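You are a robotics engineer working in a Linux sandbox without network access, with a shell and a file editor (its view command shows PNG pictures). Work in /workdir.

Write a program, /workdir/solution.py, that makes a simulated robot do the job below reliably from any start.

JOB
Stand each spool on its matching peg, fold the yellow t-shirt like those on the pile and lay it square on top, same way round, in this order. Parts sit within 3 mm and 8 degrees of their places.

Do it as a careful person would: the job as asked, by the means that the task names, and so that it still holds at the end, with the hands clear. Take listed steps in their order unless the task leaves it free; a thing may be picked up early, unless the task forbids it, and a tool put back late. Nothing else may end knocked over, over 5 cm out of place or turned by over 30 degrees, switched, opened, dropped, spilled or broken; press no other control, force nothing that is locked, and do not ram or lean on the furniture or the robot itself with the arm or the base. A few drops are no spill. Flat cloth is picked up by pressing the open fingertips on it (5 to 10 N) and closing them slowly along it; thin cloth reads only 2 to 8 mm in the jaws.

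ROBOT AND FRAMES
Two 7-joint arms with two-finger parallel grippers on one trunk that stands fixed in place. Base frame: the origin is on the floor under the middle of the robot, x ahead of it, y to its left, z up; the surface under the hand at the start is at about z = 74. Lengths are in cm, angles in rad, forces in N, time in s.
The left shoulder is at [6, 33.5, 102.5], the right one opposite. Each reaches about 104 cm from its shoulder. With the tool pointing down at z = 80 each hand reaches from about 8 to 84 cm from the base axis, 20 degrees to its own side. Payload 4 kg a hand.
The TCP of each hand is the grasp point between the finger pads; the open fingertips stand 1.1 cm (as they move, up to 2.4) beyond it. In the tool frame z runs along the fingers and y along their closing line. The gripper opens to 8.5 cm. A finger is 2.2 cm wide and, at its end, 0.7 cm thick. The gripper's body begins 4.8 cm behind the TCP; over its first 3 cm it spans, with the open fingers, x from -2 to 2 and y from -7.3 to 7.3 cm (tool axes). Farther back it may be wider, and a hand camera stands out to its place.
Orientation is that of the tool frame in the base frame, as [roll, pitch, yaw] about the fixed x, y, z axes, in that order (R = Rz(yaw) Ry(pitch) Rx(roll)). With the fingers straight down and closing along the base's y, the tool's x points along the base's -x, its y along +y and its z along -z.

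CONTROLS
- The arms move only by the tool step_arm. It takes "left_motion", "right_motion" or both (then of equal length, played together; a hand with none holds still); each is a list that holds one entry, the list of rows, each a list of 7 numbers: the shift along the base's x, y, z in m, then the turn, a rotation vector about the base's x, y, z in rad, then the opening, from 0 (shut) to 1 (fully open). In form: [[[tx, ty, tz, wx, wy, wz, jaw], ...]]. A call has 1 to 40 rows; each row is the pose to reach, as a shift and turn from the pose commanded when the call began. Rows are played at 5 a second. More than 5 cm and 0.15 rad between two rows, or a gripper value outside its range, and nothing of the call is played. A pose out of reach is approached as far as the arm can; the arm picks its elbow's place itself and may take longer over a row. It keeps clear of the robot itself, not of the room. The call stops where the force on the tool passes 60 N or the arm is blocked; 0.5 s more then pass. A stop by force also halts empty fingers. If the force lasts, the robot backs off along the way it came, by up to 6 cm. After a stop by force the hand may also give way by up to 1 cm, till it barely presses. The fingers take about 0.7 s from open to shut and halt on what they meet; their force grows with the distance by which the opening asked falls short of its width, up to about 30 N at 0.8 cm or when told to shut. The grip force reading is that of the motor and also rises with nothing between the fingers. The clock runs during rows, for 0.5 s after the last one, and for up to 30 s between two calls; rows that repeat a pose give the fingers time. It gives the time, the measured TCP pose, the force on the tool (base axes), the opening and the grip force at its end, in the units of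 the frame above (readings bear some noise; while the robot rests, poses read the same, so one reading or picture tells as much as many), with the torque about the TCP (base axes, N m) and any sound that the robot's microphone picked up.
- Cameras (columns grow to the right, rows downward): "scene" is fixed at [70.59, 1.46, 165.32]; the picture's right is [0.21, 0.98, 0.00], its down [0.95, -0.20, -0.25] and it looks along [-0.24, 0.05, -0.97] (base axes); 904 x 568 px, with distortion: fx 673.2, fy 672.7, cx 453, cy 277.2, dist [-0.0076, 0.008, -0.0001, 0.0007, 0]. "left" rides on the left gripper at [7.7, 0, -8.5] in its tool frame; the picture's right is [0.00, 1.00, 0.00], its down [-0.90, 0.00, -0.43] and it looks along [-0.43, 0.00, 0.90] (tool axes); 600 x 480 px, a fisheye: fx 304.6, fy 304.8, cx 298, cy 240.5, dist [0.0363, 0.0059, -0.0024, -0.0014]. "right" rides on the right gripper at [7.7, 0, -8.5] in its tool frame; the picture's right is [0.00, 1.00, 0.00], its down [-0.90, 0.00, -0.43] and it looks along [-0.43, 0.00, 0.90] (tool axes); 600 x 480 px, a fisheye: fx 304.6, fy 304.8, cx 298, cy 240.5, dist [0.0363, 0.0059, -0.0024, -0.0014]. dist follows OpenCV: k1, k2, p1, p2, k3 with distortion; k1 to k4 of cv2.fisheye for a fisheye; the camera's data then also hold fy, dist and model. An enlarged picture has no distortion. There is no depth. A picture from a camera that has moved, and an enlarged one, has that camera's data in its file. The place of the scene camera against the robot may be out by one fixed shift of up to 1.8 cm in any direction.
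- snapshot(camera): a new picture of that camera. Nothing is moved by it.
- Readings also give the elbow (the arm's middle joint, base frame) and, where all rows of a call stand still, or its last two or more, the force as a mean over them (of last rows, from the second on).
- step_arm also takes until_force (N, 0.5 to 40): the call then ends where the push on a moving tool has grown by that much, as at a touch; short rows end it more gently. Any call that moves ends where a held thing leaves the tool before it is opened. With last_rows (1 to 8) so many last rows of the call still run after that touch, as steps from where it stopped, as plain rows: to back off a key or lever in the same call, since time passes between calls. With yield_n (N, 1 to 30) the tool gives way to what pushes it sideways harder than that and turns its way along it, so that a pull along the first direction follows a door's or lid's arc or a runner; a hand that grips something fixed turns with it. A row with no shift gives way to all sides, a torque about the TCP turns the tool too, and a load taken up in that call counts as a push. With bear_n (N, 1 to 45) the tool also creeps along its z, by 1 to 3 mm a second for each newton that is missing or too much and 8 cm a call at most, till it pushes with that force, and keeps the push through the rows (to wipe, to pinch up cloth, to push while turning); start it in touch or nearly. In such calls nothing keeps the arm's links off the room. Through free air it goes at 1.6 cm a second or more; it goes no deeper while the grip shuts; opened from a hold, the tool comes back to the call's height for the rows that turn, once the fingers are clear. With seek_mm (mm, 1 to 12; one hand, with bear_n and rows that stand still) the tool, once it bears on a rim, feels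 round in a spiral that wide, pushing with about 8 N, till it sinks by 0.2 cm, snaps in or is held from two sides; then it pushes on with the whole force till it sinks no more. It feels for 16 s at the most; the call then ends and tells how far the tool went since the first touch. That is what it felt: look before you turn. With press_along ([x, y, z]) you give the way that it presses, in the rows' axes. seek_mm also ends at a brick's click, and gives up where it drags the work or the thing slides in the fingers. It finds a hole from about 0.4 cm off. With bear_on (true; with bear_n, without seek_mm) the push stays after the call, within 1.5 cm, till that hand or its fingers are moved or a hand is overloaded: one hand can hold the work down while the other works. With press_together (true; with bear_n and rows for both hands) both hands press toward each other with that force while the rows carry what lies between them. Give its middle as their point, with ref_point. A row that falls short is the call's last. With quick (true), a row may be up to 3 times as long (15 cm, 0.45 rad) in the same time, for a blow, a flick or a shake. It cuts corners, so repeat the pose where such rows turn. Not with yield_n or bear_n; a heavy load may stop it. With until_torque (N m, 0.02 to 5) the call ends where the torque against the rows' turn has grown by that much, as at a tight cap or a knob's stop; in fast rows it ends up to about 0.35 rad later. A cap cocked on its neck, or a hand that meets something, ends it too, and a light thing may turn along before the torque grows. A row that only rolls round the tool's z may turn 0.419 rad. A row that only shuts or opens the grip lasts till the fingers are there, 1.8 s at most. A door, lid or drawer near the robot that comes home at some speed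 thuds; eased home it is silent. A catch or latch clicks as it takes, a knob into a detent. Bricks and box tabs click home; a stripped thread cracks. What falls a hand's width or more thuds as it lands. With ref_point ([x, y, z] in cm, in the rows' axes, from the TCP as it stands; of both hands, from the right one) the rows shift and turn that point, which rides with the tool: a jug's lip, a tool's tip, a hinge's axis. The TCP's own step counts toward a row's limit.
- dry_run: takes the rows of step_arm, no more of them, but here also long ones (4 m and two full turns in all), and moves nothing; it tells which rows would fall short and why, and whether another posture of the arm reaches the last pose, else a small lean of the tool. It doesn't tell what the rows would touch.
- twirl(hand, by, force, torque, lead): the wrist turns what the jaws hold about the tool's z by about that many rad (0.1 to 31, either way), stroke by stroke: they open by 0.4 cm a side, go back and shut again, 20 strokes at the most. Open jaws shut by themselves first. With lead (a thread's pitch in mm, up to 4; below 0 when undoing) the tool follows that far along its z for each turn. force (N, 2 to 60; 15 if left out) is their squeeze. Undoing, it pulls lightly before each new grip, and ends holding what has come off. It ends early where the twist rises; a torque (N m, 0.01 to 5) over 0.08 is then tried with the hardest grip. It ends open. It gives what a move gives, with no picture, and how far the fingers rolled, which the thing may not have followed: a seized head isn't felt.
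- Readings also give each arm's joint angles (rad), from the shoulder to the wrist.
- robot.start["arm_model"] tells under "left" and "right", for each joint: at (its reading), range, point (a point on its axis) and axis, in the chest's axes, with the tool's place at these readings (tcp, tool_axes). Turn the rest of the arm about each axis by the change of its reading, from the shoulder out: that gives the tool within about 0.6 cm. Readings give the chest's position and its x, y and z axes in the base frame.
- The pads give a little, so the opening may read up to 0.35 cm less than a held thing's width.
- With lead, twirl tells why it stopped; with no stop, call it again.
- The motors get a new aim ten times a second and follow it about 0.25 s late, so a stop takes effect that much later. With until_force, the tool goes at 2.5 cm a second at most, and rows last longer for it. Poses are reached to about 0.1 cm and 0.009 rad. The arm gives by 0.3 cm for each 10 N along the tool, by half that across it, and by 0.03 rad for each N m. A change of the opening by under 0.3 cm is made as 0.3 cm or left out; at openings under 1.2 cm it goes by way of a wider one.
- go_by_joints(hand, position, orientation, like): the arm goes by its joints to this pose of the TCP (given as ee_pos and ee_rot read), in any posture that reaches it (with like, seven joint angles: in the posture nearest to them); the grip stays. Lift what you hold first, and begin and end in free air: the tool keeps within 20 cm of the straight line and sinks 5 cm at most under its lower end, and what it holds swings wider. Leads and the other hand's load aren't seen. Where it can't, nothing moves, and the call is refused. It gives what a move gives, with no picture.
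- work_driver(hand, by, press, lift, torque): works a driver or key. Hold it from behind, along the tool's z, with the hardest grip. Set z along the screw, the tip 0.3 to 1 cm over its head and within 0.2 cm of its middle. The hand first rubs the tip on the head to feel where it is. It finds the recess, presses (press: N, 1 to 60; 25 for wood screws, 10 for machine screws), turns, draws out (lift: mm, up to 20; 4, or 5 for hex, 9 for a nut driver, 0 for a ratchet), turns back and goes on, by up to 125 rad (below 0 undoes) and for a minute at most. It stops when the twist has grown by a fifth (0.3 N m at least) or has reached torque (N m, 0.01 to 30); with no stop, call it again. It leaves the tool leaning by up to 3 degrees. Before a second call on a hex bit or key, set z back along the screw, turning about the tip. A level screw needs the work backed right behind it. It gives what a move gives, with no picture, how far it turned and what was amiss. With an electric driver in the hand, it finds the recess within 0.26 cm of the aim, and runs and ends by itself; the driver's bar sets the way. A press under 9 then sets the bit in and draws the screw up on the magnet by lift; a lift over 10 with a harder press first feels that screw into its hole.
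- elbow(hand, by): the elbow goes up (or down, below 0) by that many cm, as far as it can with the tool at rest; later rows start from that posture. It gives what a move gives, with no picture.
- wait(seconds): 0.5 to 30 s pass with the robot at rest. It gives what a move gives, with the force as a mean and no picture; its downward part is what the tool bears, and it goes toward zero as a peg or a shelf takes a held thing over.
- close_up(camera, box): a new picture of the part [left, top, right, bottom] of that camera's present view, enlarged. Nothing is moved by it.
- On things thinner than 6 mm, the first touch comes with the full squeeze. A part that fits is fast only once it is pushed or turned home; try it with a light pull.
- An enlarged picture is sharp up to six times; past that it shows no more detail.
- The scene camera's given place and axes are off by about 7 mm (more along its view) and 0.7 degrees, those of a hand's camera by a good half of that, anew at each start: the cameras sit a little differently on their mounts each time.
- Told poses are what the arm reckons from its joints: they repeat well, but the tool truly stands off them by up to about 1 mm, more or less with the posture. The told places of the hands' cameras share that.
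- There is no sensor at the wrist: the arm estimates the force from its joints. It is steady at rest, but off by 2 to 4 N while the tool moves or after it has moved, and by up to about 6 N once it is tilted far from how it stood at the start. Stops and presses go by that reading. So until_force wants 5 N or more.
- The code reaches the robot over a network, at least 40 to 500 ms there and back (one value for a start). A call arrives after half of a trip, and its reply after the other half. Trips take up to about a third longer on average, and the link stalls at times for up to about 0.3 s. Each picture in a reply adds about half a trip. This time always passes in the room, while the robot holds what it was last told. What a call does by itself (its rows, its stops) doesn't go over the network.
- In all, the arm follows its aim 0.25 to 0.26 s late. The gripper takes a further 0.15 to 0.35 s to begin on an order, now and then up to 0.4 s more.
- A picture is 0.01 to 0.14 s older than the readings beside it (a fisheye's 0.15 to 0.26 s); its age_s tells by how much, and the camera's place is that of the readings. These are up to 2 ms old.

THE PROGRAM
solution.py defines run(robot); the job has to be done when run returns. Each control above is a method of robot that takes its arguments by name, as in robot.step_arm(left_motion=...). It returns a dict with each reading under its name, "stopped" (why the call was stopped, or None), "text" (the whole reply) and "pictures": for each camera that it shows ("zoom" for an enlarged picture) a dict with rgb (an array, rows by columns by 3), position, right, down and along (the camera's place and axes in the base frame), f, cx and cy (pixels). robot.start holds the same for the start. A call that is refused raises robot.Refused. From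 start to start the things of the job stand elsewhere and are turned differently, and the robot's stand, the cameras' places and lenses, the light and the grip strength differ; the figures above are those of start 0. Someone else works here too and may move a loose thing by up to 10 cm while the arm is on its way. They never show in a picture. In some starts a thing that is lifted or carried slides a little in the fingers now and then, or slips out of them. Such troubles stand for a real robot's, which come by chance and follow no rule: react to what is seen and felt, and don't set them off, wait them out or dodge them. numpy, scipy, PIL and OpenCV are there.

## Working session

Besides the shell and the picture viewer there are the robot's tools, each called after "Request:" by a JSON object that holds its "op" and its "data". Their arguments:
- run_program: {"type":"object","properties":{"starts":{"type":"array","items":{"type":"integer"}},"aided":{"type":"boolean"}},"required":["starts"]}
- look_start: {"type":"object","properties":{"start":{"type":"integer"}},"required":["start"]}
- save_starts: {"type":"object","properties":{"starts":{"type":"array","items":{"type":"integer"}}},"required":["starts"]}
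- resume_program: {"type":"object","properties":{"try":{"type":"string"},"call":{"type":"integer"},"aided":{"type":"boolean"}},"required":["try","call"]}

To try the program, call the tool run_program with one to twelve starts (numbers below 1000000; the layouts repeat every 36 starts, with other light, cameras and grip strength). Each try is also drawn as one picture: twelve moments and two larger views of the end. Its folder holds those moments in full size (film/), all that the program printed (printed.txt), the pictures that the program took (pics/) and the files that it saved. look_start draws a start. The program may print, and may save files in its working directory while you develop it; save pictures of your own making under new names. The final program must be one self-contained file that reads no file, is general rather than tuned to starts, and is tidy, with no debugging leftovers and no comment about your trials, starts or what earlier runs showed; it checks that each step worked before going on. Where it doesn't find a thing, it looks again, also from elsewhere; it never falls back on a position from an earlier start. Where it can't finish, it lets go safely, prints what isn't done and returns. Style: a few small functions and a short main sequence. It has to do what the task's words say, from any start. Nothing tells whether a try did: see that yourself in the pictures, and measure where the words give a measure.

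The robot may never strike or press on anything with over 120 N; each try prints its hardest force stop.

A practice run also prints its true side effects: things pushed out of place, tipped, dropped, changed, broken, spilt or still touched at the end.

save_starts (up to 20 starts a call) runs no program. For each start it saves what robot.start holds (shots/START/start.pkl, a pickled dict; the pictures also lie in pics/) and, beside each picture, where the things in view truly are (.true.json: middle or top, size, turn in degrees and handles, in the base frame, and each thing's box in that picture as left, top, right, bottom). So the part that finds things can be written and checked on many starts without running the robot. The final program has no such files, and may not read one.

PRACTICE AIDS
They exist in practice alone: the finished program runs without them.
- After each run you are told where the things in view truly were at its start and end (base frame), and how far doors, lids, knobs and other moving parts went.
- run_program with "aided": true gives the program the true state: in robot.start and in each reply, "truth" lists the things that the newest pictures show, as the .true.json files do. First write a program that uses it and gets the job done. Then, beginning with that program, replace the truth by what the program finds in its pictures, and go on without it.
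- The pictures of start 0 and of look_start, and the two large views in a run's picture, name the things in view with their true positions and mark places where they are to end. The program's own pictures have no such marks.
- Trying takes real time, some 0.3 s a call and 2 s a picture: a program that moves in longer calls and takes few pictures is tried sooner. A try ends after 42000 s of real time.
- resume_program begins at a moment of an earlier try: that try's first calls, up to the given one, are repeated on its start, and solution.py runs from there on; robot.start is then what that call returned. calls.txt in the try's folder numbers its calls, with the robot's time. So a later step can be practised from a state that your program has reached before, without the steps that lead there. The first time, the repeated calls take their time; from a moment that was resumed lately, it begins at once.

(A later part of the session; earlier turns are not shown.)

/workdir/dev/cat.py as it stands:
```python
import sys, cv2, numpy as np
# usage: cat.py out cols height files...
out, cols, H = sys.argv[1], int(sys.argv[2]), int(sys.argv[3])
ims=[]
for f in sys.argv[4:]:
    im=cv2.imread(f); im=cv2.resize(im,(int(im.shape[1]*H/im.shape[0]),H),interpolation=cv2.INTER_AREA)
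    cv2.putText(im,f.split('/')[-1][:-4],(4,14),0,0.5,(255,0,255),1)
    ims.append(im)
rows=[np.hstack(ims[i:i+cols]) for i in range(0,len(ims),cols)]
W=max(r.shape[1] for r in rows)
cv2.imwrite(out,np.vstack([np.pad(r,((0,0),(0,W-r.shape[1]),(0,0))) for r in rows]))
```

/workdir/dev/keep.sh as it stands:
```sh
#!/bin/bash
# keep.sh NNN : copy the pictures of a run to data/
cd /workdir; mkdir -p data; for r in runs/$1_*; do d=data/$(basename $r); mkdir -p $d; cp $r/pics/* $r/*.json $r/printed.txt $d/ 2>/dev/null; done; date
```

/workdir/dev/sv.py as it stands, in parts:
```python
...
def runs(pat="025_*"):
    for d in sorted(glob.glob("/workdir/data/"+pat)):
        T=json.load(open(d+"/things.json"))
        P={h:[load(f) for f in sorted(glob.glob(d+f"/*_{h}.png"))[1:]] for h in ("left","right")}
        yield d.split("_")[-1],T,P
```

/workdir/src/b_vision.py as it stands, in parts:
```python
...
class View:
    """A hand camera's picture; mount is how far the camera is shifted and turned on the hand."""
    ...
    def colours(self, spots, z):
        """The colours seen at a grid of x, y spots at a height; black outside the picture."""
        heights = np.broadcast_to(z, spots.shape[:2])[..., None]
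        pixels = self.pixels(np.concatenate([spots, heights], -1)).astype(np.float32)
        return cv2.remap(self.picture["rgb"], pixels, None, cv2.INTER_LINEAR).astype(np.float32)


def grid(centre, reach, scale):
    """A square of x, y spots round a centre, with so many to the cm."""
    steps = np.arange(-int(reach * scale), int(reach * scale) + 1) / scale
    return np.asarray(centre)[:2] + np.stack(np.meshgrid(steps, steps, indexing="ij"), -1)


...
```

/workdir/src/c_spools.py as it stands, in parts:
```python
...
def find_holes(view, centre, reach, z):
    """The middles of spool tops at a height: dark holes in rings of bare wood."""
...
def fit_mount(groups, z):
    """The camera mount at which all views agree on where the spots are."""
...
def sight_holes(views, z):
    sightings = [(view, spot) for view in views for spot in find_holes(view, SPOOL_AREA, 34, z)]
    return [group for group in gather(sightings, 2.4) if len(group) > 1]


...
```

Request:
{"op": "run_program", "data": {"starts": [15,18,19,21,23,24], "aided": true}}

```text
start 15: the program ran to its end; ended at 275 s after 132 calls; force stops 0; side effects: none; picture: runs/026_start15/film.png
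truly, at the start (base frame, cm): red spool middle [61.1, -9.2, 76.0], turned -167.0 degrees; white spool middle [69.3, 0.3, 76.0], turned 157.0 degrees; blue spool middle [46.9, 4.3, 76.0], turned -39.0 degrees; orange spool middle [49.3, -9.5, 76.0], turned 2.0 degrees; green spool middle [61.2, -3.0, 76.0], turned -85.0 degrees; yellow t-shirt middle [67.5, -30.0, 74.2], its own corners (two of the hem, then the upper outer ends) [[47.0, -45.0, 74.2], [47.0, -14.9, 74.3], [77.6, -6.9, 74.3], [77.6, -53.0, 74.3]], the middle of its top edge [85.5, -30.0, 74.2], 100% lying open; spool holder middle [64.0, 9.5, 76.3], turned 0.0 degrees
truly, at the end (base frame, cm): red spool middle [61.1, -9.2, 76.0], turned -167.0 degrees; white spool middle [69.3, 0.3, 76.0], turned 157.0 degrees; blue spool middle [46.9, 4.3, 76.0], turned -39.0 degrees; orange spool middle [49.3, -9.5, 76.0], turned 2.0 degrees; green spool middle [61.2, -3.0, 76.0], turned -85.0 degrees; yellow t-shirt middle [67.5, -30.0, 74.2], its own corners (two of the hem, then the upper outer ends) [[47.0, -45.0, 74.2], [47.0, -14.9, 74.3], [77.6, -6.9, 74.3], [77.6, -53.0, 74.3]], the middle of its top edge [85.5, -30.0, 74.2], 100% lying open; spool holder middle [64.0, 9.5, 76.3], turned 0.0 degrees; folded green t-shirt middle [66.7, -67.9, 77.0], turned -113.0 degrees; folded blue t-shirt middle [66.9, -67.7, 75.0], turned -116.0 degrees
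mount [0.04, -0.06, -0.19] [0.03, -0.31, -0.13]
match [0.1599999964237213, 0.12999999523162842, 0.1899999976158142, 0.12999999523162842, 0.11999999731779099] [78.0, 78.0, 78.0, 78.0, 78.0]
pick 4 [61.06, -2.53] None 2.36 0.2 4.65
FAILED 4
match [0.17000000178813934, 0.17000000178813934, 0.20000000298023224, 0.14000000059604645, 0.14000000059604645] [78.1, 78.1, 78.1, 78.1, 78.0]
pick 4 [61.03, -2.48] None 2.36 0.2 4.53
FAILED 4
match [0.1599999964237213, 0.15000000596046448, 0.20000000298023224, 0.14000000059604645, 0.14000000059604645] [78.0, 78.1, 78.0, 78.0, 78.0]
pick 4 [60.97, -2.49] None 2.36 0.2 4.65
FAILED 4
match [0.1599999964237213, 0.029999999329447746, 0.18000000715255737, 0.14000000059604645, 0.07000000029802322] [78.1, 78.0, 78.0, 78.1, 78.0]
pick 4 [60.95, -2.67] None 2.36 0.2 4.53
FAILED 4
match [0.17000000178813934, 0.15000000596046448, 0.1899999976158142, 0.12999999523162842, 0.1599999964237213] [78.1, 78.0, 78.0, 78.0, 78.0]
pick 4 [61.02, -2.55] None 2.36 0.2 4.53
FAILED 4
match [0.17000000178813934, 0.1599999964237213, 0.20000000298023224, 0.12999999523162842, 0.15000000596046448] [78.1, 78.1, 78.1, 78.1, 78.0]
pick 4 [60.99, -2.42] None 2.36 0.2 4.53
FAILED 4
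match [0.15000000596046448, 0.03999999910593033, 0.1899999976158142, 0.14000000059604645, 0.07999999821186066] [78.1, 78.1, 78.1, 78.1, 78.1]
pick 4 [60.9, -2.6] None 2.36 0.2 4.53
FAILED 4
match [0.1599999964237213, 0.17000000178813934, 0.20000000298023224, 0.14000000059604645, 0.12999999523162842] [78.1, 78.0, 78.0, 78.0, 78.0]
pick 4 [61.03, -2.53] None 2.36 0.2 4.53
FAILED 4
match [0.17000000178813934, 0.17000000178813934, 0.2199999988079071, 0.14000000059604645, 0.12999999523162842] [78.1, 78.1, 78.0, 78.1, 78.0]
pick 4 [61.01, -2.45] None 2.36 0.2 4.53
FAILED 4
match [0.1599999964237213, 0.03999999910593033, 0.17000000178813934, 0.12999999523162842, 0.10000000149011612] [78.1, 78.2, 78.1, 78.1, 78.1]
pick 4 [60.9, -2.57] None 2.36 0.2 4.65
FAILED 4
not all spools are on their pegs

start 18: the program ran to its end; ended at 428 s after 207 calls; force stops 0; side effects: none; picture: runs/026_start18/film.png
truly, at the start (base frame, cm): red spool middle [70.9, 13.1, 76.0], turned 32.0 degrees; white spool middle [68.8, 3.4, 76.0], turned 9.0 degrees; blue spool middle [59.9, 10.3, 76.0], turned -2.0 degrees; orange spool middle [49.7, -1.5, 76.0], turned -46.0 degrees; green spool middle [49.6, 13.4, 76.0], turned 98.0 degrees; yellow t-shirt middle [67.5, -20.0, 74.2], its own corners (two of the hem, then the upper outer ends) [[47.0, -35.1, 74.2], [47.0, -4.9, 74.3], [77.6, 3.0, 74.3], [77.6, -43.0, 74.3]], the middle of its top edge [85.5, -20.0, 74.2], 100% lying open; spool holder middle [64.0, 19.5, 76.3], turned 0.0 degrees
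truly, at the end (base frame, cm): red spool middle [70.9, 13.1, 76.0], turned 32.0 degrees; white spool middle [68.8, 3.4, 76.0], turned 9.0 degrees; blue spool middle [59.9, 10.3, 76.0], turned -2.0 degrees; orange spool middle [49.7, -1.5, 76.0], turned -46.0 degrees; green spool middle [47.0, 21.5, 76.0], turned 92.0 degrees; yellow t-shirt middle [67.5, -20.0, 74.2], its own corners (two of the hem, then the upper outer ends) [[47.0, -35.1, 74.2], [47.0, -4.9, 74.3], [77.6, 3.0, 74.3], [77.6, -43.0, 74.3]], the middle of its top edge [85.5, -20.0, 74.2], 100% lying open; spool holder middle [64.0, 19.5, 76.3], turned 0.0 degrees; folded green t-shirt middle [71.5, -57.2, 77.0], turned -85.0 degrees; folded blue t-shirt middle [72.0, -56.5, 75.0], turned -87.0 degrees
hanged by as much as was asked; the commanded pose now lies on the row's line, as far along as the tool got
FAILED 4
match [0.009999999776482582, 0.019999999552965164, 0.019999999552965164, 0.11999999731779099, 0.009999999776482582] [78.1, 78.0, 78.0, 78.1, 78.1]
pick 4 [46.63, 21.77] [46.67, 21.57] 2.86 0.2 2.91
FAILED 4
match [0.019999999552965164, 0.03999999910593033, 0.11999999731779099, 0.11999999731779099, 0.029999999329447746] [78.2, 78.1, 78.1, 78.1, 78.1]
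pick 4 [46.84, 21.71] [46.88, 21.53] 2.86 0.2 2.85
  [327.7] n15 12s NOT-ARRIVED stopped in row 15 (left hand): the force on the tool changed by as much as was asked; the commanded pose now lies on the row's line, as far along as the tool got | l [47.35, 21.4, 74.7, 2.86, 0.2, 0.0, 0.0] e[-0.02, -0.02, 0.31] F-0.4 w2.85 g28
   TEXT left joints allow a turn about the tool's z of: [4.363, -4.189] | stopped in row 15 (left hand): the force on the tool changed by as much as was asked; the commanded pose now lies on the row's line, as far along as the tool got
FAILED 4
match [0.009999999776482582, 0.14000000059604645, 0.15000000596046448, 0.11999999731779099, 0.10999999940395355] [78.2, 78.1, 78.1, 78.1, 78.1]
pick 4 [46.8, 21.7] [46.9, 21.54] 2.86 0.2 2.85
  [368.2] n15 18s NOT-ARRIVED stopped in row 15 (left hand): the force on the tool changed by as much as was asked; the commanded pose now lies on the row's line, as far along as the tool got | l [47.37, 21.4, 74.7, 2.86, 0.2, 0.0, 0.0] e[0.05, 0.02, 0.29] F-0.3 w2.85 g28
   TEXT left joints allow a turn about the tool's z of: [4.363, -4.189] | stopped in row 15 (left hand): the force on the tool changed by as much as was asked; the commanded pose now lies on the row's line, as far along as the tool got
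FAILED 4
match [0.009999999776482582, 0.009999999776482582, 0.019999999552965164, 0.12999999523162842, 0.019999999552965164] [78.1, 78.1, 78.1, 78.1, 78.1]
pick 4 [46.9, 21.77] [46.96, 21.61] 2.86 0.2 2.85
  [409.0] n15 13s NOT-ARRIVED stopped in row 15 (left hand): the force on the tool changed by as much as was asked; the commanded pose now lies on the row's line, as far along as the tool got | l [47.43, 21.47, 74.7, 2.86, 0.2, 0.0, 0.0] e[-0.0, -0.02, 0.27] F-0.1 w2.85 g28
   TEXT left joints allow a turn about the tool's z of: [4.363, -4.189] | stopped in row 15 (left hand): the force on the tool changed by as much as was asked; the commanded pose now lies on the row's line, as far along as the tool got
FAILED 4
not all spools are on their pegs

start 19: the program ran to its end; ended at 411 s after 204 calls; force stops 0; side effects: none; picture: runs/026_start19/film.png
truly, at the start (base frame, cm): red spool middle [67.6, 2.4, 76.0], turned 133.0 degrees; white spool middle [52.8, 0.7, 76.0], turned -108.0 degrees; blue spool middle [58.1, -5.2, 76.0], turned -179.0 degrees; orange spool middle [61.0, 3.3, 76.0], turned -137.0 degrees; green spool middle [50.9, 8.6, 76.0], turned 91.0 degrees; yellow t-shirt middle [67.5, -25.0, 74.2], its own corners (two of the hem, then the upper outer ends) [[47.0, -40.1, 74.2], [47.0, -9.9, 74.3], [77.6, -2.0, 74.3], [77.6, -48.0, 74.3]], the middle of its top edge [85.5, -25.0, 74.2], 100% lying open; spool holder middle [64.0, 14.5, 76.3], turned 0.0 degrees
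truly, at the end (base frame, cm): red spool middle [67.6, 2.4, 76.0], turned 133.0 degrees; white spool middle [52.8, 0.7, 76.0], turned -108.0 degrees; blue spool middle [58.1, -5.2, 76.0], turned -179.0 degrees; orange spool middle [61.0, 3.3, 76.0], turned -137.0 degrees; green spool middle [57.3, 6.1, 76.0], turned 87.0 degrees; yellow t-shirt middle [67.5, -25.0, 74.2], its own corners (two of the hem, then the upper outer ends) [[47.0, -40.1, 74.2], [47.0, -9.9, 74.3], [77.6, -2.0, 74.3], [77.6, -48.0, 74.3]], the middle of its top edge [85.5, -25.0, 74.2], 100% lying open; spool holder middle [64.0, 14.5, 76.3], turned 0.0 degrees; folded green t-shirt middle [68.8, -61.5, 77.0], turned -113.0 degrees; folded blue t-shirt middle [69.1, -61.3, 75.0], turned -116.0 degrees
78.0, 77.9]
pick 4 [50.8, 8.06] [50.87, 8.21] 3.03 0.2 2.96
FAILED 4
match [0.05000000074505806, 0.2199999988079071, 0.11999999731779099, 0.10000000149011612, 0.15000000596046448] [78.0, 78.0, 78.0, 78.0, 78.0]
pick 4 [50.85, 8.09] None 3.03 0.2 4.6
FAILED 4
match [0.17000000178813934, 0.23000000417232513, 0.1599999964237213, 0.1899999976158142, 0.20999999344348907] [78.0, 78.0, 78.0, 78.0, 78.0]
pick 4 [57.72, 6.73] [57.65, 6.92] 2.66 0.2 2.96
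FAILED 4
match [0.17000000178813934, 0.23000000417232513, 0.1599999964237213, 0.1899999976158142, 0.20999999344348907] [78.0, 78.0, 78.0, 78.0, 78.0]
pick 4 [57.66, 6.5] [57.52, 6.77] 2.66 0.2 2.96
  [236.0] n15 13s NOT-ARRIVED stopped in row 15 (left hand): the force on the tool changed by as much as was asked; the commanded pose now lies on the row's line, as far along as the tool got | l [57.95, 6.55, 74.7, 2.66, 0.2, 0.0, 0.0] e[0.02, 0.07, 0.19] F4.0 w2.96 g25
   TEXT left joints allow a turn about the tool's z of: [3.84, -3.84] | stopped in row 15 (left hand): the force on the tool changed by as much as was asked; the commanded pose now lies on the row's line, as far along as the tool got
FAILED 4
match [0.05000000074505806, 0.20000000298023224, 0.14000000059604645, 0.12999999523162842, 0.2199999988079071] [77.9, 77.9, 77.9, 77.9, 77.9]
pick 4 [57.72, 6.59] [57.52, 6.71] 2.66 0.2 2.96
FAILED 4
match [0.18000000715255737, 0.23000000417232513, 0.1599999964237213, 0.20000000298023224, 0.20999999344348907] [77.9, 77.9, 77.9, 77.9, 77.9]
pick 4 [57.51, 6.36] [57.44, 6.58] 2.66 0.2 2.96
FAILED 4
match [0.1899999976158142, 0.2199999988079071, 0.1599999964237213, 0.1899999976158142, 0.20000000298023224] [77.9, 77.9, 77.9, 77.9, 78.0]
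pick 4 [57.41, 6.14] [57.32, 6.46] 2.65 0.2 2.96
FAILED 4
match [0.03999999910593033, 0.23000000417232513, 0.1599999964237213, 0.14000000059604645, 0.14000000059604645] [78.0, 78.0, 78.0, 78.0, 78.0]
pick 4 [57.48, 6.14] [57.25, 6.27] 2.65 0.2 2.96
  [392.4] n15 14s NOT-ARRIVED stopped in row 15 (left hand): the force on the tool changed by as much as was asked; the commanded pose now lies on the row's line, as far along as the tool got | l [57.68, 6.04, 74.7, 2.65, 0.2, 0.0, 0.0] e[-0.07, -0.05, 0.19] F1.0 w2.93 g25
   TEXT left joints allow a turn about the tool's z of: [3.84, -3.84] | stopped in row 15 (left hand): the force on the tool changed by as much as was asked; the commanded pose now lies on the row's line, as far along as the tool got
FAILED 4
not all spools are on their pegs

start 21: the program ran to its end; ended at 467 s after 212 calls; force stops 0; side effects: none; picture: runs/026_start21/film.png
truly, at the start (base frame, cm): red spool middle [72.0, 9.4, 76.0], turned -100.0 degrees; white spool middle [54.9, 7.5, 76.0], turned 160.0 degrees; blue spool middle [47.7, 16.2, 76.0], turned 73.0 degrees; orange spool middle [48.3, 1.7, 76.0], turned -124.0 degrees; green spool middle [60.7, 10.8, 76.0], turned -88.0 degrees; yellow t-shirt middle [67.5, -20.0, 74.2], its own corners (two of the hem, then the upper outer ends) [[47.0, -35.1, 74.2], [47.0, -4.9, 74.3], [77.6, 3.0, 74.3], [77.6, -43.0, 74.3]], the middle of its top edge [85.5, -20.0, 74.2], 100% lying open; spool holder middle [64.0, 19.5, 76.3], turned 0.0 degrees; folded green t-shirt middle [60.5, -54.1, 77.0], turned -85.0 degrees
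truly, at the end (base frame, cm): red spool middle [72.0, 9.4, 76.0], turned -100.0 degrees; white spool middle [54.9, 7.5, 76.0], turned 160.0 degrees; blue spool middle [47.7, 16.2, 76.0], turned 73.0 degrees; orange spool middle [48.3, 1.7, 76.0], turned -124.0 degrees; green spool middle [60.8, 10.8, 76.0], turned -94.0 degrees; yellow t-shirt middle [67.5, -20.0, 74.2], its own corners (two of the hem, then the upper outer ends) [[47.0, -35.1, 74.2], [47.0, -4.9, 74.3], [77.6, 3.0, 74.3], [77.6, -43.0, 74.3]], the middle of its top edge [85.5, -20.0, 74.2], 100% lying open; spool holder middle [64.0, 19.5, 76.3], turned 0.0 degrees; folded green t-shirt middle [60.5, -54.1, 77.0], turned -85.0 degrees; folded blue t-shirt middle [61.0, -53.4, 75.0], turned -88.0 degrees
92092896, 0.07000000029802322, 0.12999999523162842, 0.20000000298023224] [78.0, 78.0, 78.0, 77.9, 78.0]
pick 4 [60.86, 10.78] [60.89, 10.71] 2.75 0.2 2.93
FAILED 4
match [0.009999999776482582, 0.28999999165534973, 0.07000000029802322, 0.11999999731779099, 0.15000000596046448] [78.1, 78.0, 78.1, 78.1, 78.1]
pick 4 [60.96, 10.75] [60.97, 10.69] 2.75 0.2 2.93
  [102.8] n15 19s NOT-ARRIVED stopped in row 15 (left hand): the force on the tool changed by as much as was asked; the commanded pose now lies on the row's line, as far along as the tool got | l [61.42, 10.5, 74.7, 2.75, 0.2, 0.0, 0.0] e[0.01, -0.03, 0.38] F-0.2 w2.84 g37
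   TEXT left joints allow a turn about the tool's z of: [3.84, -3.84] | stopped in row 15 (left hand): the force on the tool changed by as much as was asked; the commanded pose now lies on the row's line, as far along as the tool got
FAILED 4
match [0.019999999552965164, 0.2800000011920929, 0.07999999821186066, 0.12999999523162842, 0.14000000059604645] [78.0, 78.0, 78.1, 78.0, 78.0]
pick 4 [60.84, 10.8] [60.86, 10.72] 2.75 0.2 2.84
FAILED 4
match [0.0, 0.1899999976158142, 0.019999999552965164, 0.14000000059604645, 0.05999999865889549] [78.0, 77.9, 78.0, 78.0, 78.0]
pick 4 [60.86, 10.7] [60.93, 10.7] 2.75 0.2 2.84
FAILED 4
match [0.019999999552965164, 0.28999999165534973, 0.07000000029802322, 0.12999999523162842, 0.20000000298023224] [78.0, 78.0, 77.9, 78.0, 78.0]
pick 4 [61.01, 10.81] [61.01, 10.74] 2.75 0.2 2.84
FAILED 4
match [0.029999999329447746, 0.25999999046325684, 0.09000000357627869, 0.14000000059604645, 0.18000000715255737] [78.0, 78.0, 78.0, 78.0, 78.0]
pick 4 [60.97, 10.81] [60.99, 10.72] 2.75 0.2 2.84
FAILED 4
match [0.009999999776482582, 0.2800000011920929, 0.03999999910593033, 0.14000000059604645, 0.05999999865889549] [78.0, 78.0, 78.0, 78.0, 78.0]
pick 4 [60.93, 10.7] [61.0, 10.7] 2.75 0.2 2.84
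FAILED 4
match [0.029999999329447746, 0.2800000011920929, 0.07999999821186066, 0.12999999523162842, 0.20000000298023224] [78.0, 78.0, 78.0, 78.0, 78.0]
pick 4 [61.02, 10.79] [61.01, 10.75] 2.75 0.2 2.84
FAILED 4
match [0.029999999329447746, 0.28999999165534973, 0.07999999821186066, 0.14000000059604645, 0.17000000178813934] [78.0, 78.0, 78.0, 78.0, 78.0]
pick 4 [61.08, 10.82] [61.06, 10.69] 2.75 0.2 2.84
FAILED 4
match [0.019999999552965164, 0.25, 0.03999999910593033, 0.14000000059604645, 0.10000000149011612] [78.0, 78.0, 78.0, 78.0, 78.1]
pick 4 [60.99, 10.79] [61.07, 10.74] 2.75 0.2 2.84
FAILED 4
not all spools are on their pegs

start 23: the program ran to its end; ended at 408 s after 204 calls; force stops 0; side effects: none; picture: runs/026_start23/film.png
truly, at the start (base frame, cm): red spool middle [58.6, -4.8, 76.0], turned 122.0 degrees; white spool middle [55.9, 5.2, 76.0], turned -102.0 degrees; blue spool middle [60.2, 21.8, 76.0], turned -160.0 degrees; orange spool middle [71.5, 3.3, 76.0], turned -176.0 degrees; green spool middle [62.5, 1.6, 76.0], turned 98.0 degrees; yellow t-shirt middle [72.5, -25.0, 74.2], its own corners (two of the hem, then the upper outer ends) [[52.0, -40.1, 74.2], [52.0, -9.9, 74.3], [82.6, -2.0, 74.3], [82.6, -48.0, 74.3]], the middle of its top edge [90.5, -25.0, 74.2], 100% lying open; spool holder middle [69.0, 14.5, 76.3], turned 0.0 degrees
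truly, at the end (base frame, cm): red spool middle [58.6, -4.8, 76.0], turned 122.0 degrees; white spool middle [55.9, 5.2, 76.0], turned -102.0 degrees; blue spool middle [60.2, 21.8, 76.0], turned -160.0 degrees; orange spool middle [71.5, 3.3, 76.0], turned -176.0 degrees; green spool middle [66.1, 7.9, 76.0], turned 97.0 degrees; yellow t-shirt middle [72.5, -25.0, 74.2], its own corners (two of the hem, then the upper outer ends) [[52.0, -40.1, 74.2], [52.0, -9.9, 74.3], [82.6, -2.0, 74.3], [82.6, -48.0, 74.3]], the middle of its top edge [90.5, -25.0, 74.2], 100% lying open; spool holder middle [69.0, 14.5, 76.3], turned 0.0 degrees; folded green t-shirt middle [75.3, -62.7, 77.0], turned -58.0 degrees; folded blue t-shirt middle [75.4, -62.1, 75.0], turned -61.0 degrees
mount [0.31, -0.24, -0.17] [-0.08, -0.37, -0.04]
match [0.15000000596046448, 0.14000000059604645, 0.019999999552965164, 0.05999999865889549, 0.10999999940395355] [78.0, 78.1, 78.0, 78.0, 77.9]
pick 4 [62.55, 1.6] [62.49, 1.72] 2.63 0.2 3.01
FAILED 4
match [0.1599999964237213, 0.15000000596046448, 0.019999999552965164, 0.05999999865889549, 0.10000000149011612] [77.9, 78.0, 78.0, 77.9, 78.0]
pick 4 [62.63, 1.7] [62.59, 1.78] 2.63 0.2 3.01
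FAILED 4
match [0.1599999964237213, 0.14000000059604645, 0.019999999552965164, 0.07000000029802322, 0.09000000357627869] [78.0, 78.0, 78.0, 78.0, 78.0]
pick 4 [62.76, 1.79] [62.7, 1.88] 2.63 0.2 3.01
FAILED 4
match [0.14000000059604645, 0.14000000059604645, 0.019999999552965164, 0.029999999329447746, 0.03999999910593033] [78.1, 78.1, 78.0, 78.1, 78.1]
pick 4 [62.86, 1.87] [62.82, 1.94] 2.63 0.2 3.01
FAILED 4
match [0.14000000059604645, 0.14000000059604645, 0.019999999552965164, 0.05000000074505806, 0.10999999940395355] [78.0, 78.0, 78.0, 77.9, 78.0]
pick 4 [62.89, 1.9] [62.86, 2.06] 2.63 0.2 3.01
FAILED 4
match [0.1599999964237213, 0.10999999940395355, 0.019999999552965164, 0.07999999821186066, 0.14000000059604645] [78.0, 78.1, 78.0, 78.0, 78.0]
pick 4 [63.04, 2.08] [62.99, 2.18] 2.64 0.2 3.01
FAILED 4
match [0.15000000596046448, 0.10999999940395355, 0.019999999552965164, 0.029999999329447746, 0.03999999910593033] [78.0, 77.9, 78.0, 77.9, 77.9]
pick 4 [63.17, 2.2] None 2.64 0.2 4.54
FAILED 4
match [0.15000000596046448, 0.14000000059604645, 0.019999999552965164, 0.07999999821186066, 0.05000000074505806] [78.0, 78.0, 77.9, 78.0, 78.0]
pick 4 [65.71, 7.49] [65.72, 7.62] 2.33 0.2 2.85
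FAILED 4
match [0.1599999964237213, 0.1599999964237213, 0.029999999329447746, 0.10000000149011612, 0.05999999865889549] [78.0, 78.1, 78.0, 78.1, 78.0]
pick 4 [65.83, 7.66] [65.86, 7.79] 2.13 0.2 2.94
FAILED 4
match [0.15000000596046448, 0.10000000149011612, 0.019999999552965164, 0.029999999329447746, 0.03999999910593033] [78.0, 77.9, 77.8, 77.9, 77.9]
pick 4 [65.96, 7.73] [65.98, 7.9] 2.14 0.2 2.94
FAILED 4
not all spools are on their pegs

start 24: the program ran to its end; ended at 420 s after 212 calls; force stops 0; side effects: none; picture: runs/026_start24/film.png
truly, at the start (base frame, cm): red spool middle [47.2, 5.4, 76.0], turned -88.0 degrees; white spool middle [63.9, -4.4, 76.0], turned 106.0 degrees; blue spool middle [61.2, 3.7, 76.0], turned -85.0 degrees; orange spool middle [47.5, 12.8, 76.0], turned 1.0 degrees; green spool middle [51.3, -5.5, 76.0], turned -124.0 degrees; yellow t-shirt middle [67.5, -25.0, 74.2], its own corners (two of the hem, then the upper outer ends) [[47.0, -40.0, 74.2], [47.0, -9.9, 74.3], [77.6, -1.9, 74.3], [77.6, -48.0, 74.3]], the middle of its top edge [85.5, -25.0, 74.2], 100% lying open; spool holder middle [64.0, 14.5, 76.3], turned 0.0 degrees; folded green t-shirt middle [55.9, -58.0, 77.0], turned -88.0 degrees; folded blue t-shirt middle [56.5, -57.5, 75.0], turned -91.0 degrees
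truly, at the end (base frame, cm): red spool middle [47.2, 5.4, 76.0], turned -88.0 degrees; white spool middle [63.9, -4.4, 76.0], turned 106.0 degrees; blue spool middle [61.2, 3.7, 76.0], turned -85.0 degrees; orange spool middle [47.5, 12.8, 76.0], turned 1.0 degrees; green spool middle [51.4, -5.8, 76.0], turned -113.0 degrees; yellow t-shirt middle [67.5, -25.0, 74.2], its own corners (two of the hem, then the upper outer ends) [[47.0, -40.0, 74.2], [47.0, -9.9, 74.3], [77.6, -1.9, 74.3], [77.6, -48.0, 74.3]], the middle of its top edge [85.5, -25.0, 74.2], 100% lying open; spool holder middle [64.0, 14.5, 76.3], turned 0.0 degrees; folded green t-shirt middle [55.9, -58.0, 77.0], turned -88.0 degrees; folded blue t-shirt middle [56.5, -57.5, 75.0], turned -91.0 degrees
the force on the tool changed by as much as was asked; the commanded pose now lies on the row's line, as far along as the tool got
FAILED 4
match [0.1599999964237213, 0.14000000059604645, 0.05000000074505806, 0.14000000059604645, 0.17000000178813934] [78.0, 78.0, 78.0, 77.9, 77.9]
pick 4 [51.27, -5.19] [51.32, -5.52] 2.43 0.2 2.94
FAILED 4
match [0.17000000178813934, 0.15000000596046448, 0.07000000029802322, 0.15000000596046448, 0.1599999964237213] [77.9, 78.0, 78.0, 77.9, 77.9]
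pick 4 [51.38, -5.14] [51.41, -5.5] 2.44 0.2 2.94
FAILED 4
match [0.15000000596046448, 0.11999999731779099, 0.019999999552965164, 0.12999999523162842, 0.18000000715255737] [77.9, 77.9, 77.9, 77.9, 77.9]
pick 4 [51.44, -5.22] [51.46, -5.46] 2.44 0.2 2.94
FAILED 4
match [0.1599999964237213, 0.12999999523162842, 0.07000000029802322, 0.15000000596046448, 0.11999999731779099] [77.9, 77.9, 78.0, 77.9, 77.9]
pick 4 [51.49, -5.13] [51.51, -5.47] 2.44 0.2 2.94
FAILED 4
match [0.1599999964237213, 0.12999999523162842, 0.12999999523162842, 0.14000000059604645, 0.1599999964237213] [78.0, 78.1, 78.1, 78.0, 78.0]
pick 4 [51.57, -4.99] [51.56, -5.42] 2.44 0.2 2.94
  [248.6] n15 15s NOT-ARRIVED stopped in row 15 (left hand): the force on the tool changed by as much as was asked; the commanded pose now lies on the row's line, as far along as the tool got | l [51.93, -5.73, 74.7, 2.44, 0.2, 0.0, 0.0] e[0.06, 0.16, 0.29] F-0.1 w2.94 g44
   TEXT left joints allow a turn about the tool's z of: [3.84, -3.84] | stopped in row 15 (left hand): the force on the tool changed by as much as was asked; the commanded pose now lies on the row's line, as far along as the tool got
FAILED 4
match [0.15000000596046448, 0.07999999821186066, 0.029999999329447746, 0.11999999731779099, 0.14000000059604645] [77.9, 77.9, 77.9, 77.9, 77.9]
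pick 4 [51.53, -5.03] [51.56, -5.3] 2.44 0.2 2.94
FAILED 4
match [0.1599999964237213, 0.10999999940395355, 0.03999999910593033, 0.14000000059604645, 0.1599999964237213] [78.0, 77.9, 78.0, 77.9, 78.0]
pick 4 [51.63, -5.15] [51.58, -5.45] 2.44 0.2 2.94
FAILED 4
match [0.1599999964237213, 0.12999999523162842, 0.10999999940395355, 0.14000000059604645, 0.17000000178813934] [78.0, 78.0, 78.0, 78.0, 78.0]
pick 4 [51.56, -5.25] [51.55, -5.61] 2.44 0.2 2.91
FAILED 4
match [0.15000000596046448, 0.14000000059604645, 0.03999999910593033, 0.11999999731779099, 0.05000000074505806] [78.0, 78.0, 78.0, 78.0, 78.0]
pick 4 [51.38, -5.31] [51.43, -5.64] 2.43 0.2 2.85
FAILED 4
not all spools are on their pegs
```

```bash
cd /workdir; dev/keep.sh 026
```

```text
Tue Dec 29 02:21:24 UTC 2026
```

```bash
cd /workdir; ls data/026_start21 | grep png | head -12 | tr '\n' ' '; cd data/026_start21; f=$(ls *_left.png | sed -n 2,7p); python3 /workdir/dev/cat.py /workdir/dev/o.jpg 3 480 $f; head -30 ../../runs/026_start21/calls.txt | tr '\n' ';'
```

```text
000_left.png 000_right.png 000_scene.png 006_right.png 009_left.png 011_left.png 014_left.png 016_left.png 019_left.png 026_left.png 035_left.png 037_left.png 1 8.3 s go_by_joints;2 16.1 s go_by_joints;3 18.0 s step_arm;4 18.3 s snapshot;5 24.1 s step_arm;6 24.5 s snapshot;7 27.9 s step_arm;8 28.2 s snapshot;9 32.0 s step_arm;10 32.4 s snapshot;11 36.1 s step_arm;12 36.5 s snapshot;13 42.7 s step_arm;14 43.0 s snapshot;15 44.2 s step_arm;16 47.5 s step_arm;17 49.4 s step_arm;18 51.1 s step_arm;19 52.7 s step_arm;20 53.0 s snapshot;21 55.1 s step_arm;22 58.9 s step_arm;23 60.3 s step_arm;24 62.0 s step_arm;25 67.2 s step_arm;26 67.6 s snapshot;27 71.0 s step_arm;28 71.3 s snapshot;29 75.1 s step_arm;30 75.5 s snapshot;
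```

View /workdir/dev/o.jpg

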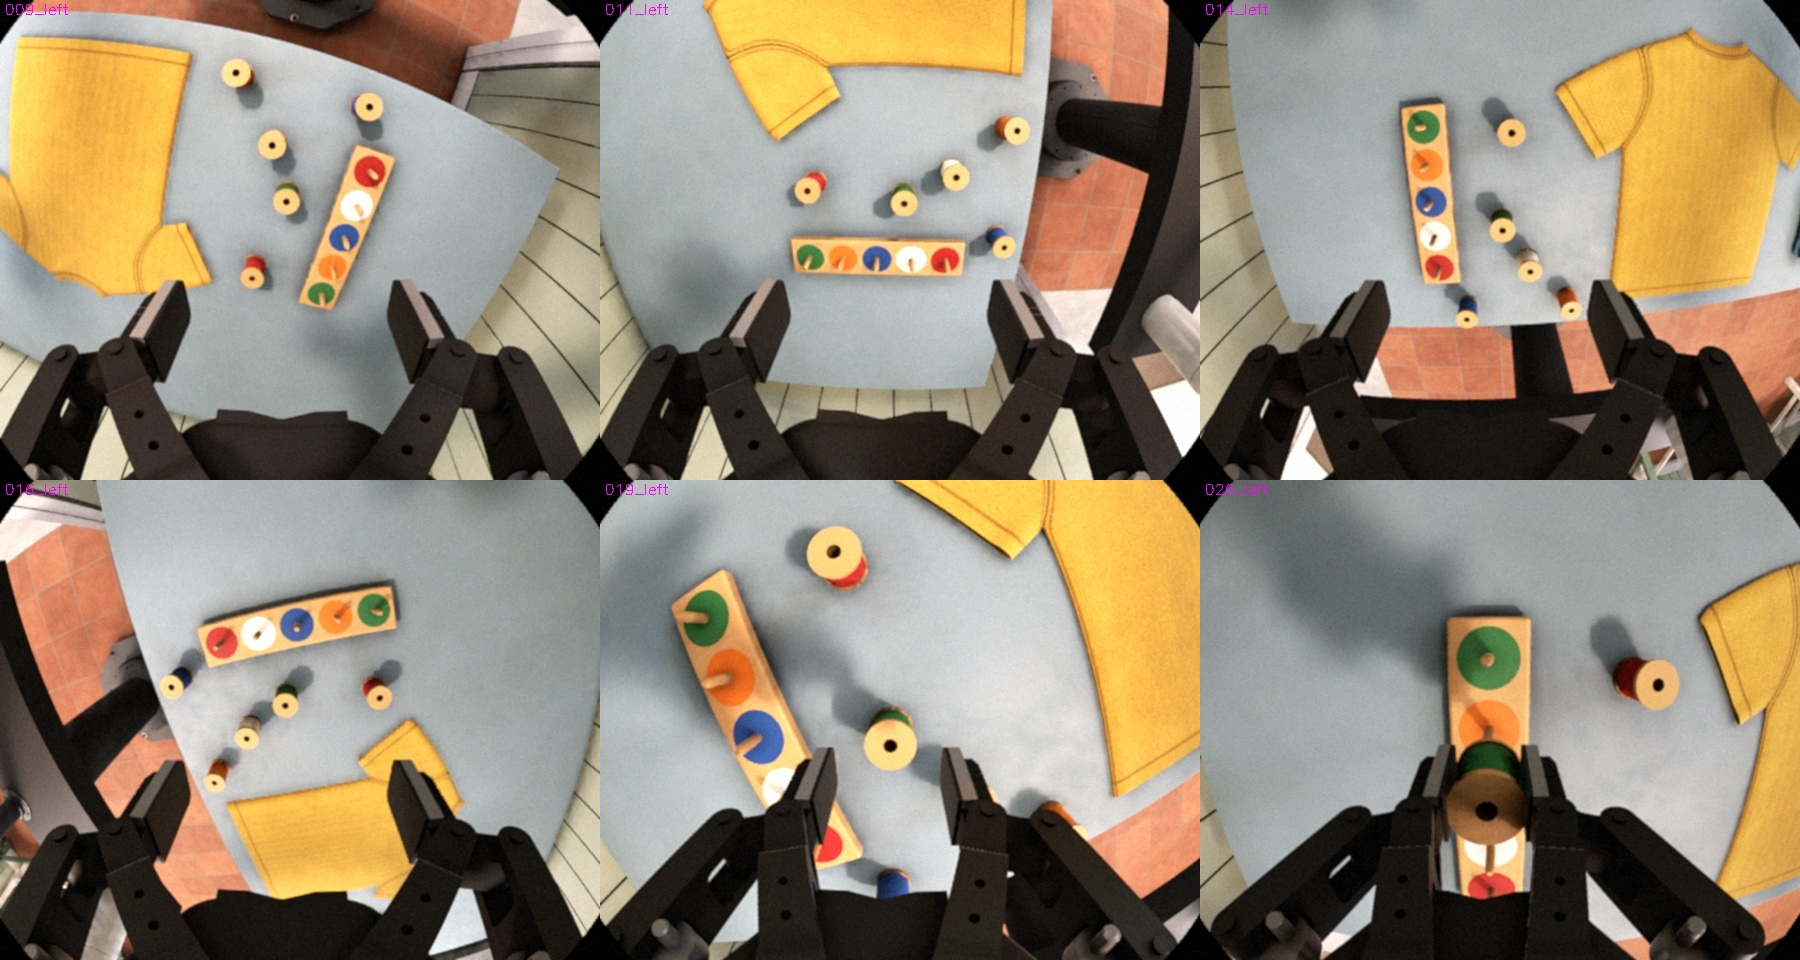

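```bash
cd /workdir; cat > dev/t7.py <<'EOF'
from dev.sv import *
for f in "a_motion b_vision c_spools".split(): exec(open(f'src/{f}.py').read())
np.set_printoptions(precision=2,suppress=True,linewidth=200)
ims=[]
for n,T,P in runs("026_*"):
    tr=np.array([T[c+" spool"]["centre"][:2] for c in NAMES])
    pics=P["left"][:4]
    G=sight_holes([View(p,np.zeros(6)) for p in pics],78); m=fit_mount(G,78)
    views=[View(p,m) for p in pics]; G=sight_holes(views,78)
    sc=np.concatenate([np.array([s for v,s in g])-np.mean([s for v,s in g],0) for g in G])
    c=np.array([np.mean([s for v,s in g],0) for g in G]); t=np.array([tr[np.argmin(np.linalg.norm(tr-s,axis=1))] for s in c])
    a=(c-c.mean(0))@[1,1j]; b=(t-t.mean(0))@[1,1j]; k=(a*b.conj()).sum()/(b*b.conj()).sum()
    print(n,[len(g) for g in G],"scatter %.3f scale %.3f rot %.2f"%(sc.std(),abs(k),np.degrees(np.angle(k))),"shift",c.mean(0)-t.mean(0),"at",t.mean(0),m[:3],np.degrees(m[3:]))
    v=View(P["left"][4],m); g=np.array(T["green spool"]["centre"][:2]); print("   hover",[h-g for h in find_holes(v,g,2,78)], [s.mean(0)-g for s in [np.array([s for v,s in q]) for q in G] if np.linalg.norm(s[0]-g)<2])
    if n=="start15":
        for v in views+[v]:
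            for s in tr[[0,3,4]]: ims.append(v.colours(grid(s,2.5,24),78)[...,::-1].astype(np.uint8))
cv2.imwrite("dev/o.jpg",np.vstack([np.hstack(ims[i::3]) for i in range(3)]))
EOF
dev/py dev/t7.py
```

```text
start15 [3, 4, 4, 4, 4] scatter 0.042 scale 0.977 rot -0.21 shift [-0.05  0.46] at [57.56 -3.42] [ 0.04 -0.06 -0.19] [ 0.03 -0.31 -0.13]
   hover [] [array([-0.14,  0.47])]
start18 [3, 4, 4, 4, 4] scatter 0.044 scale 1.012 rot -0.13 shift [-0.01  0.06] at [59.78  7.74] [ 0.3  -0.1   0.09] [-0.01  0.43  0.25]
   hover [array([-0.03,  0.13])] [array([-0.15,  0.21])]
start19 [4, 4, 4, 4, 4] scatter 0.013 scale 1.022 rot 0.23 shift [-0.01 -0.29] at [58.08  1.96] [-0.09 -0.22  0.02] [ 0.4   0.05 -0.07]
   hover [array([-0.07, -0.12])] [array([-0.21, -0.16])]
start21 [4, 4, 4, 4, 4] scatter 0.011 scale 0.987 rot 0.05 shift [ 0.22 -0.02] at [56.72  9.12] [0.4  0.4  0.08] [ 0.   -0.36 -0.08]
   hover [array([ 0.19, -0.09])] [array([ 0.16, -0.02])]
start23 [4, 4, 4, 4, 4] scatter 0.032 scale 0.997 rot 0.10 shift [0.06 0.01] at [61.74  5.42] [ 0.31 -0.24 -0.17] [-0.08 -0.37 -0.04]
   hover [array([-0.01,  0.12])] [array([0.05, 0.  ])]
start24 [4, 3, 4, 4, 4] scatter 0.022 scale 0.990 rot 0.08 shift [-0.01  0.26] at [54.22  2.4 ] [-0.13 -0.22 -0.15] [-0.1  -0.33 -0.14]
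   hover [array([0.02, 0.03])] [array([0.02, 0.35])]
```

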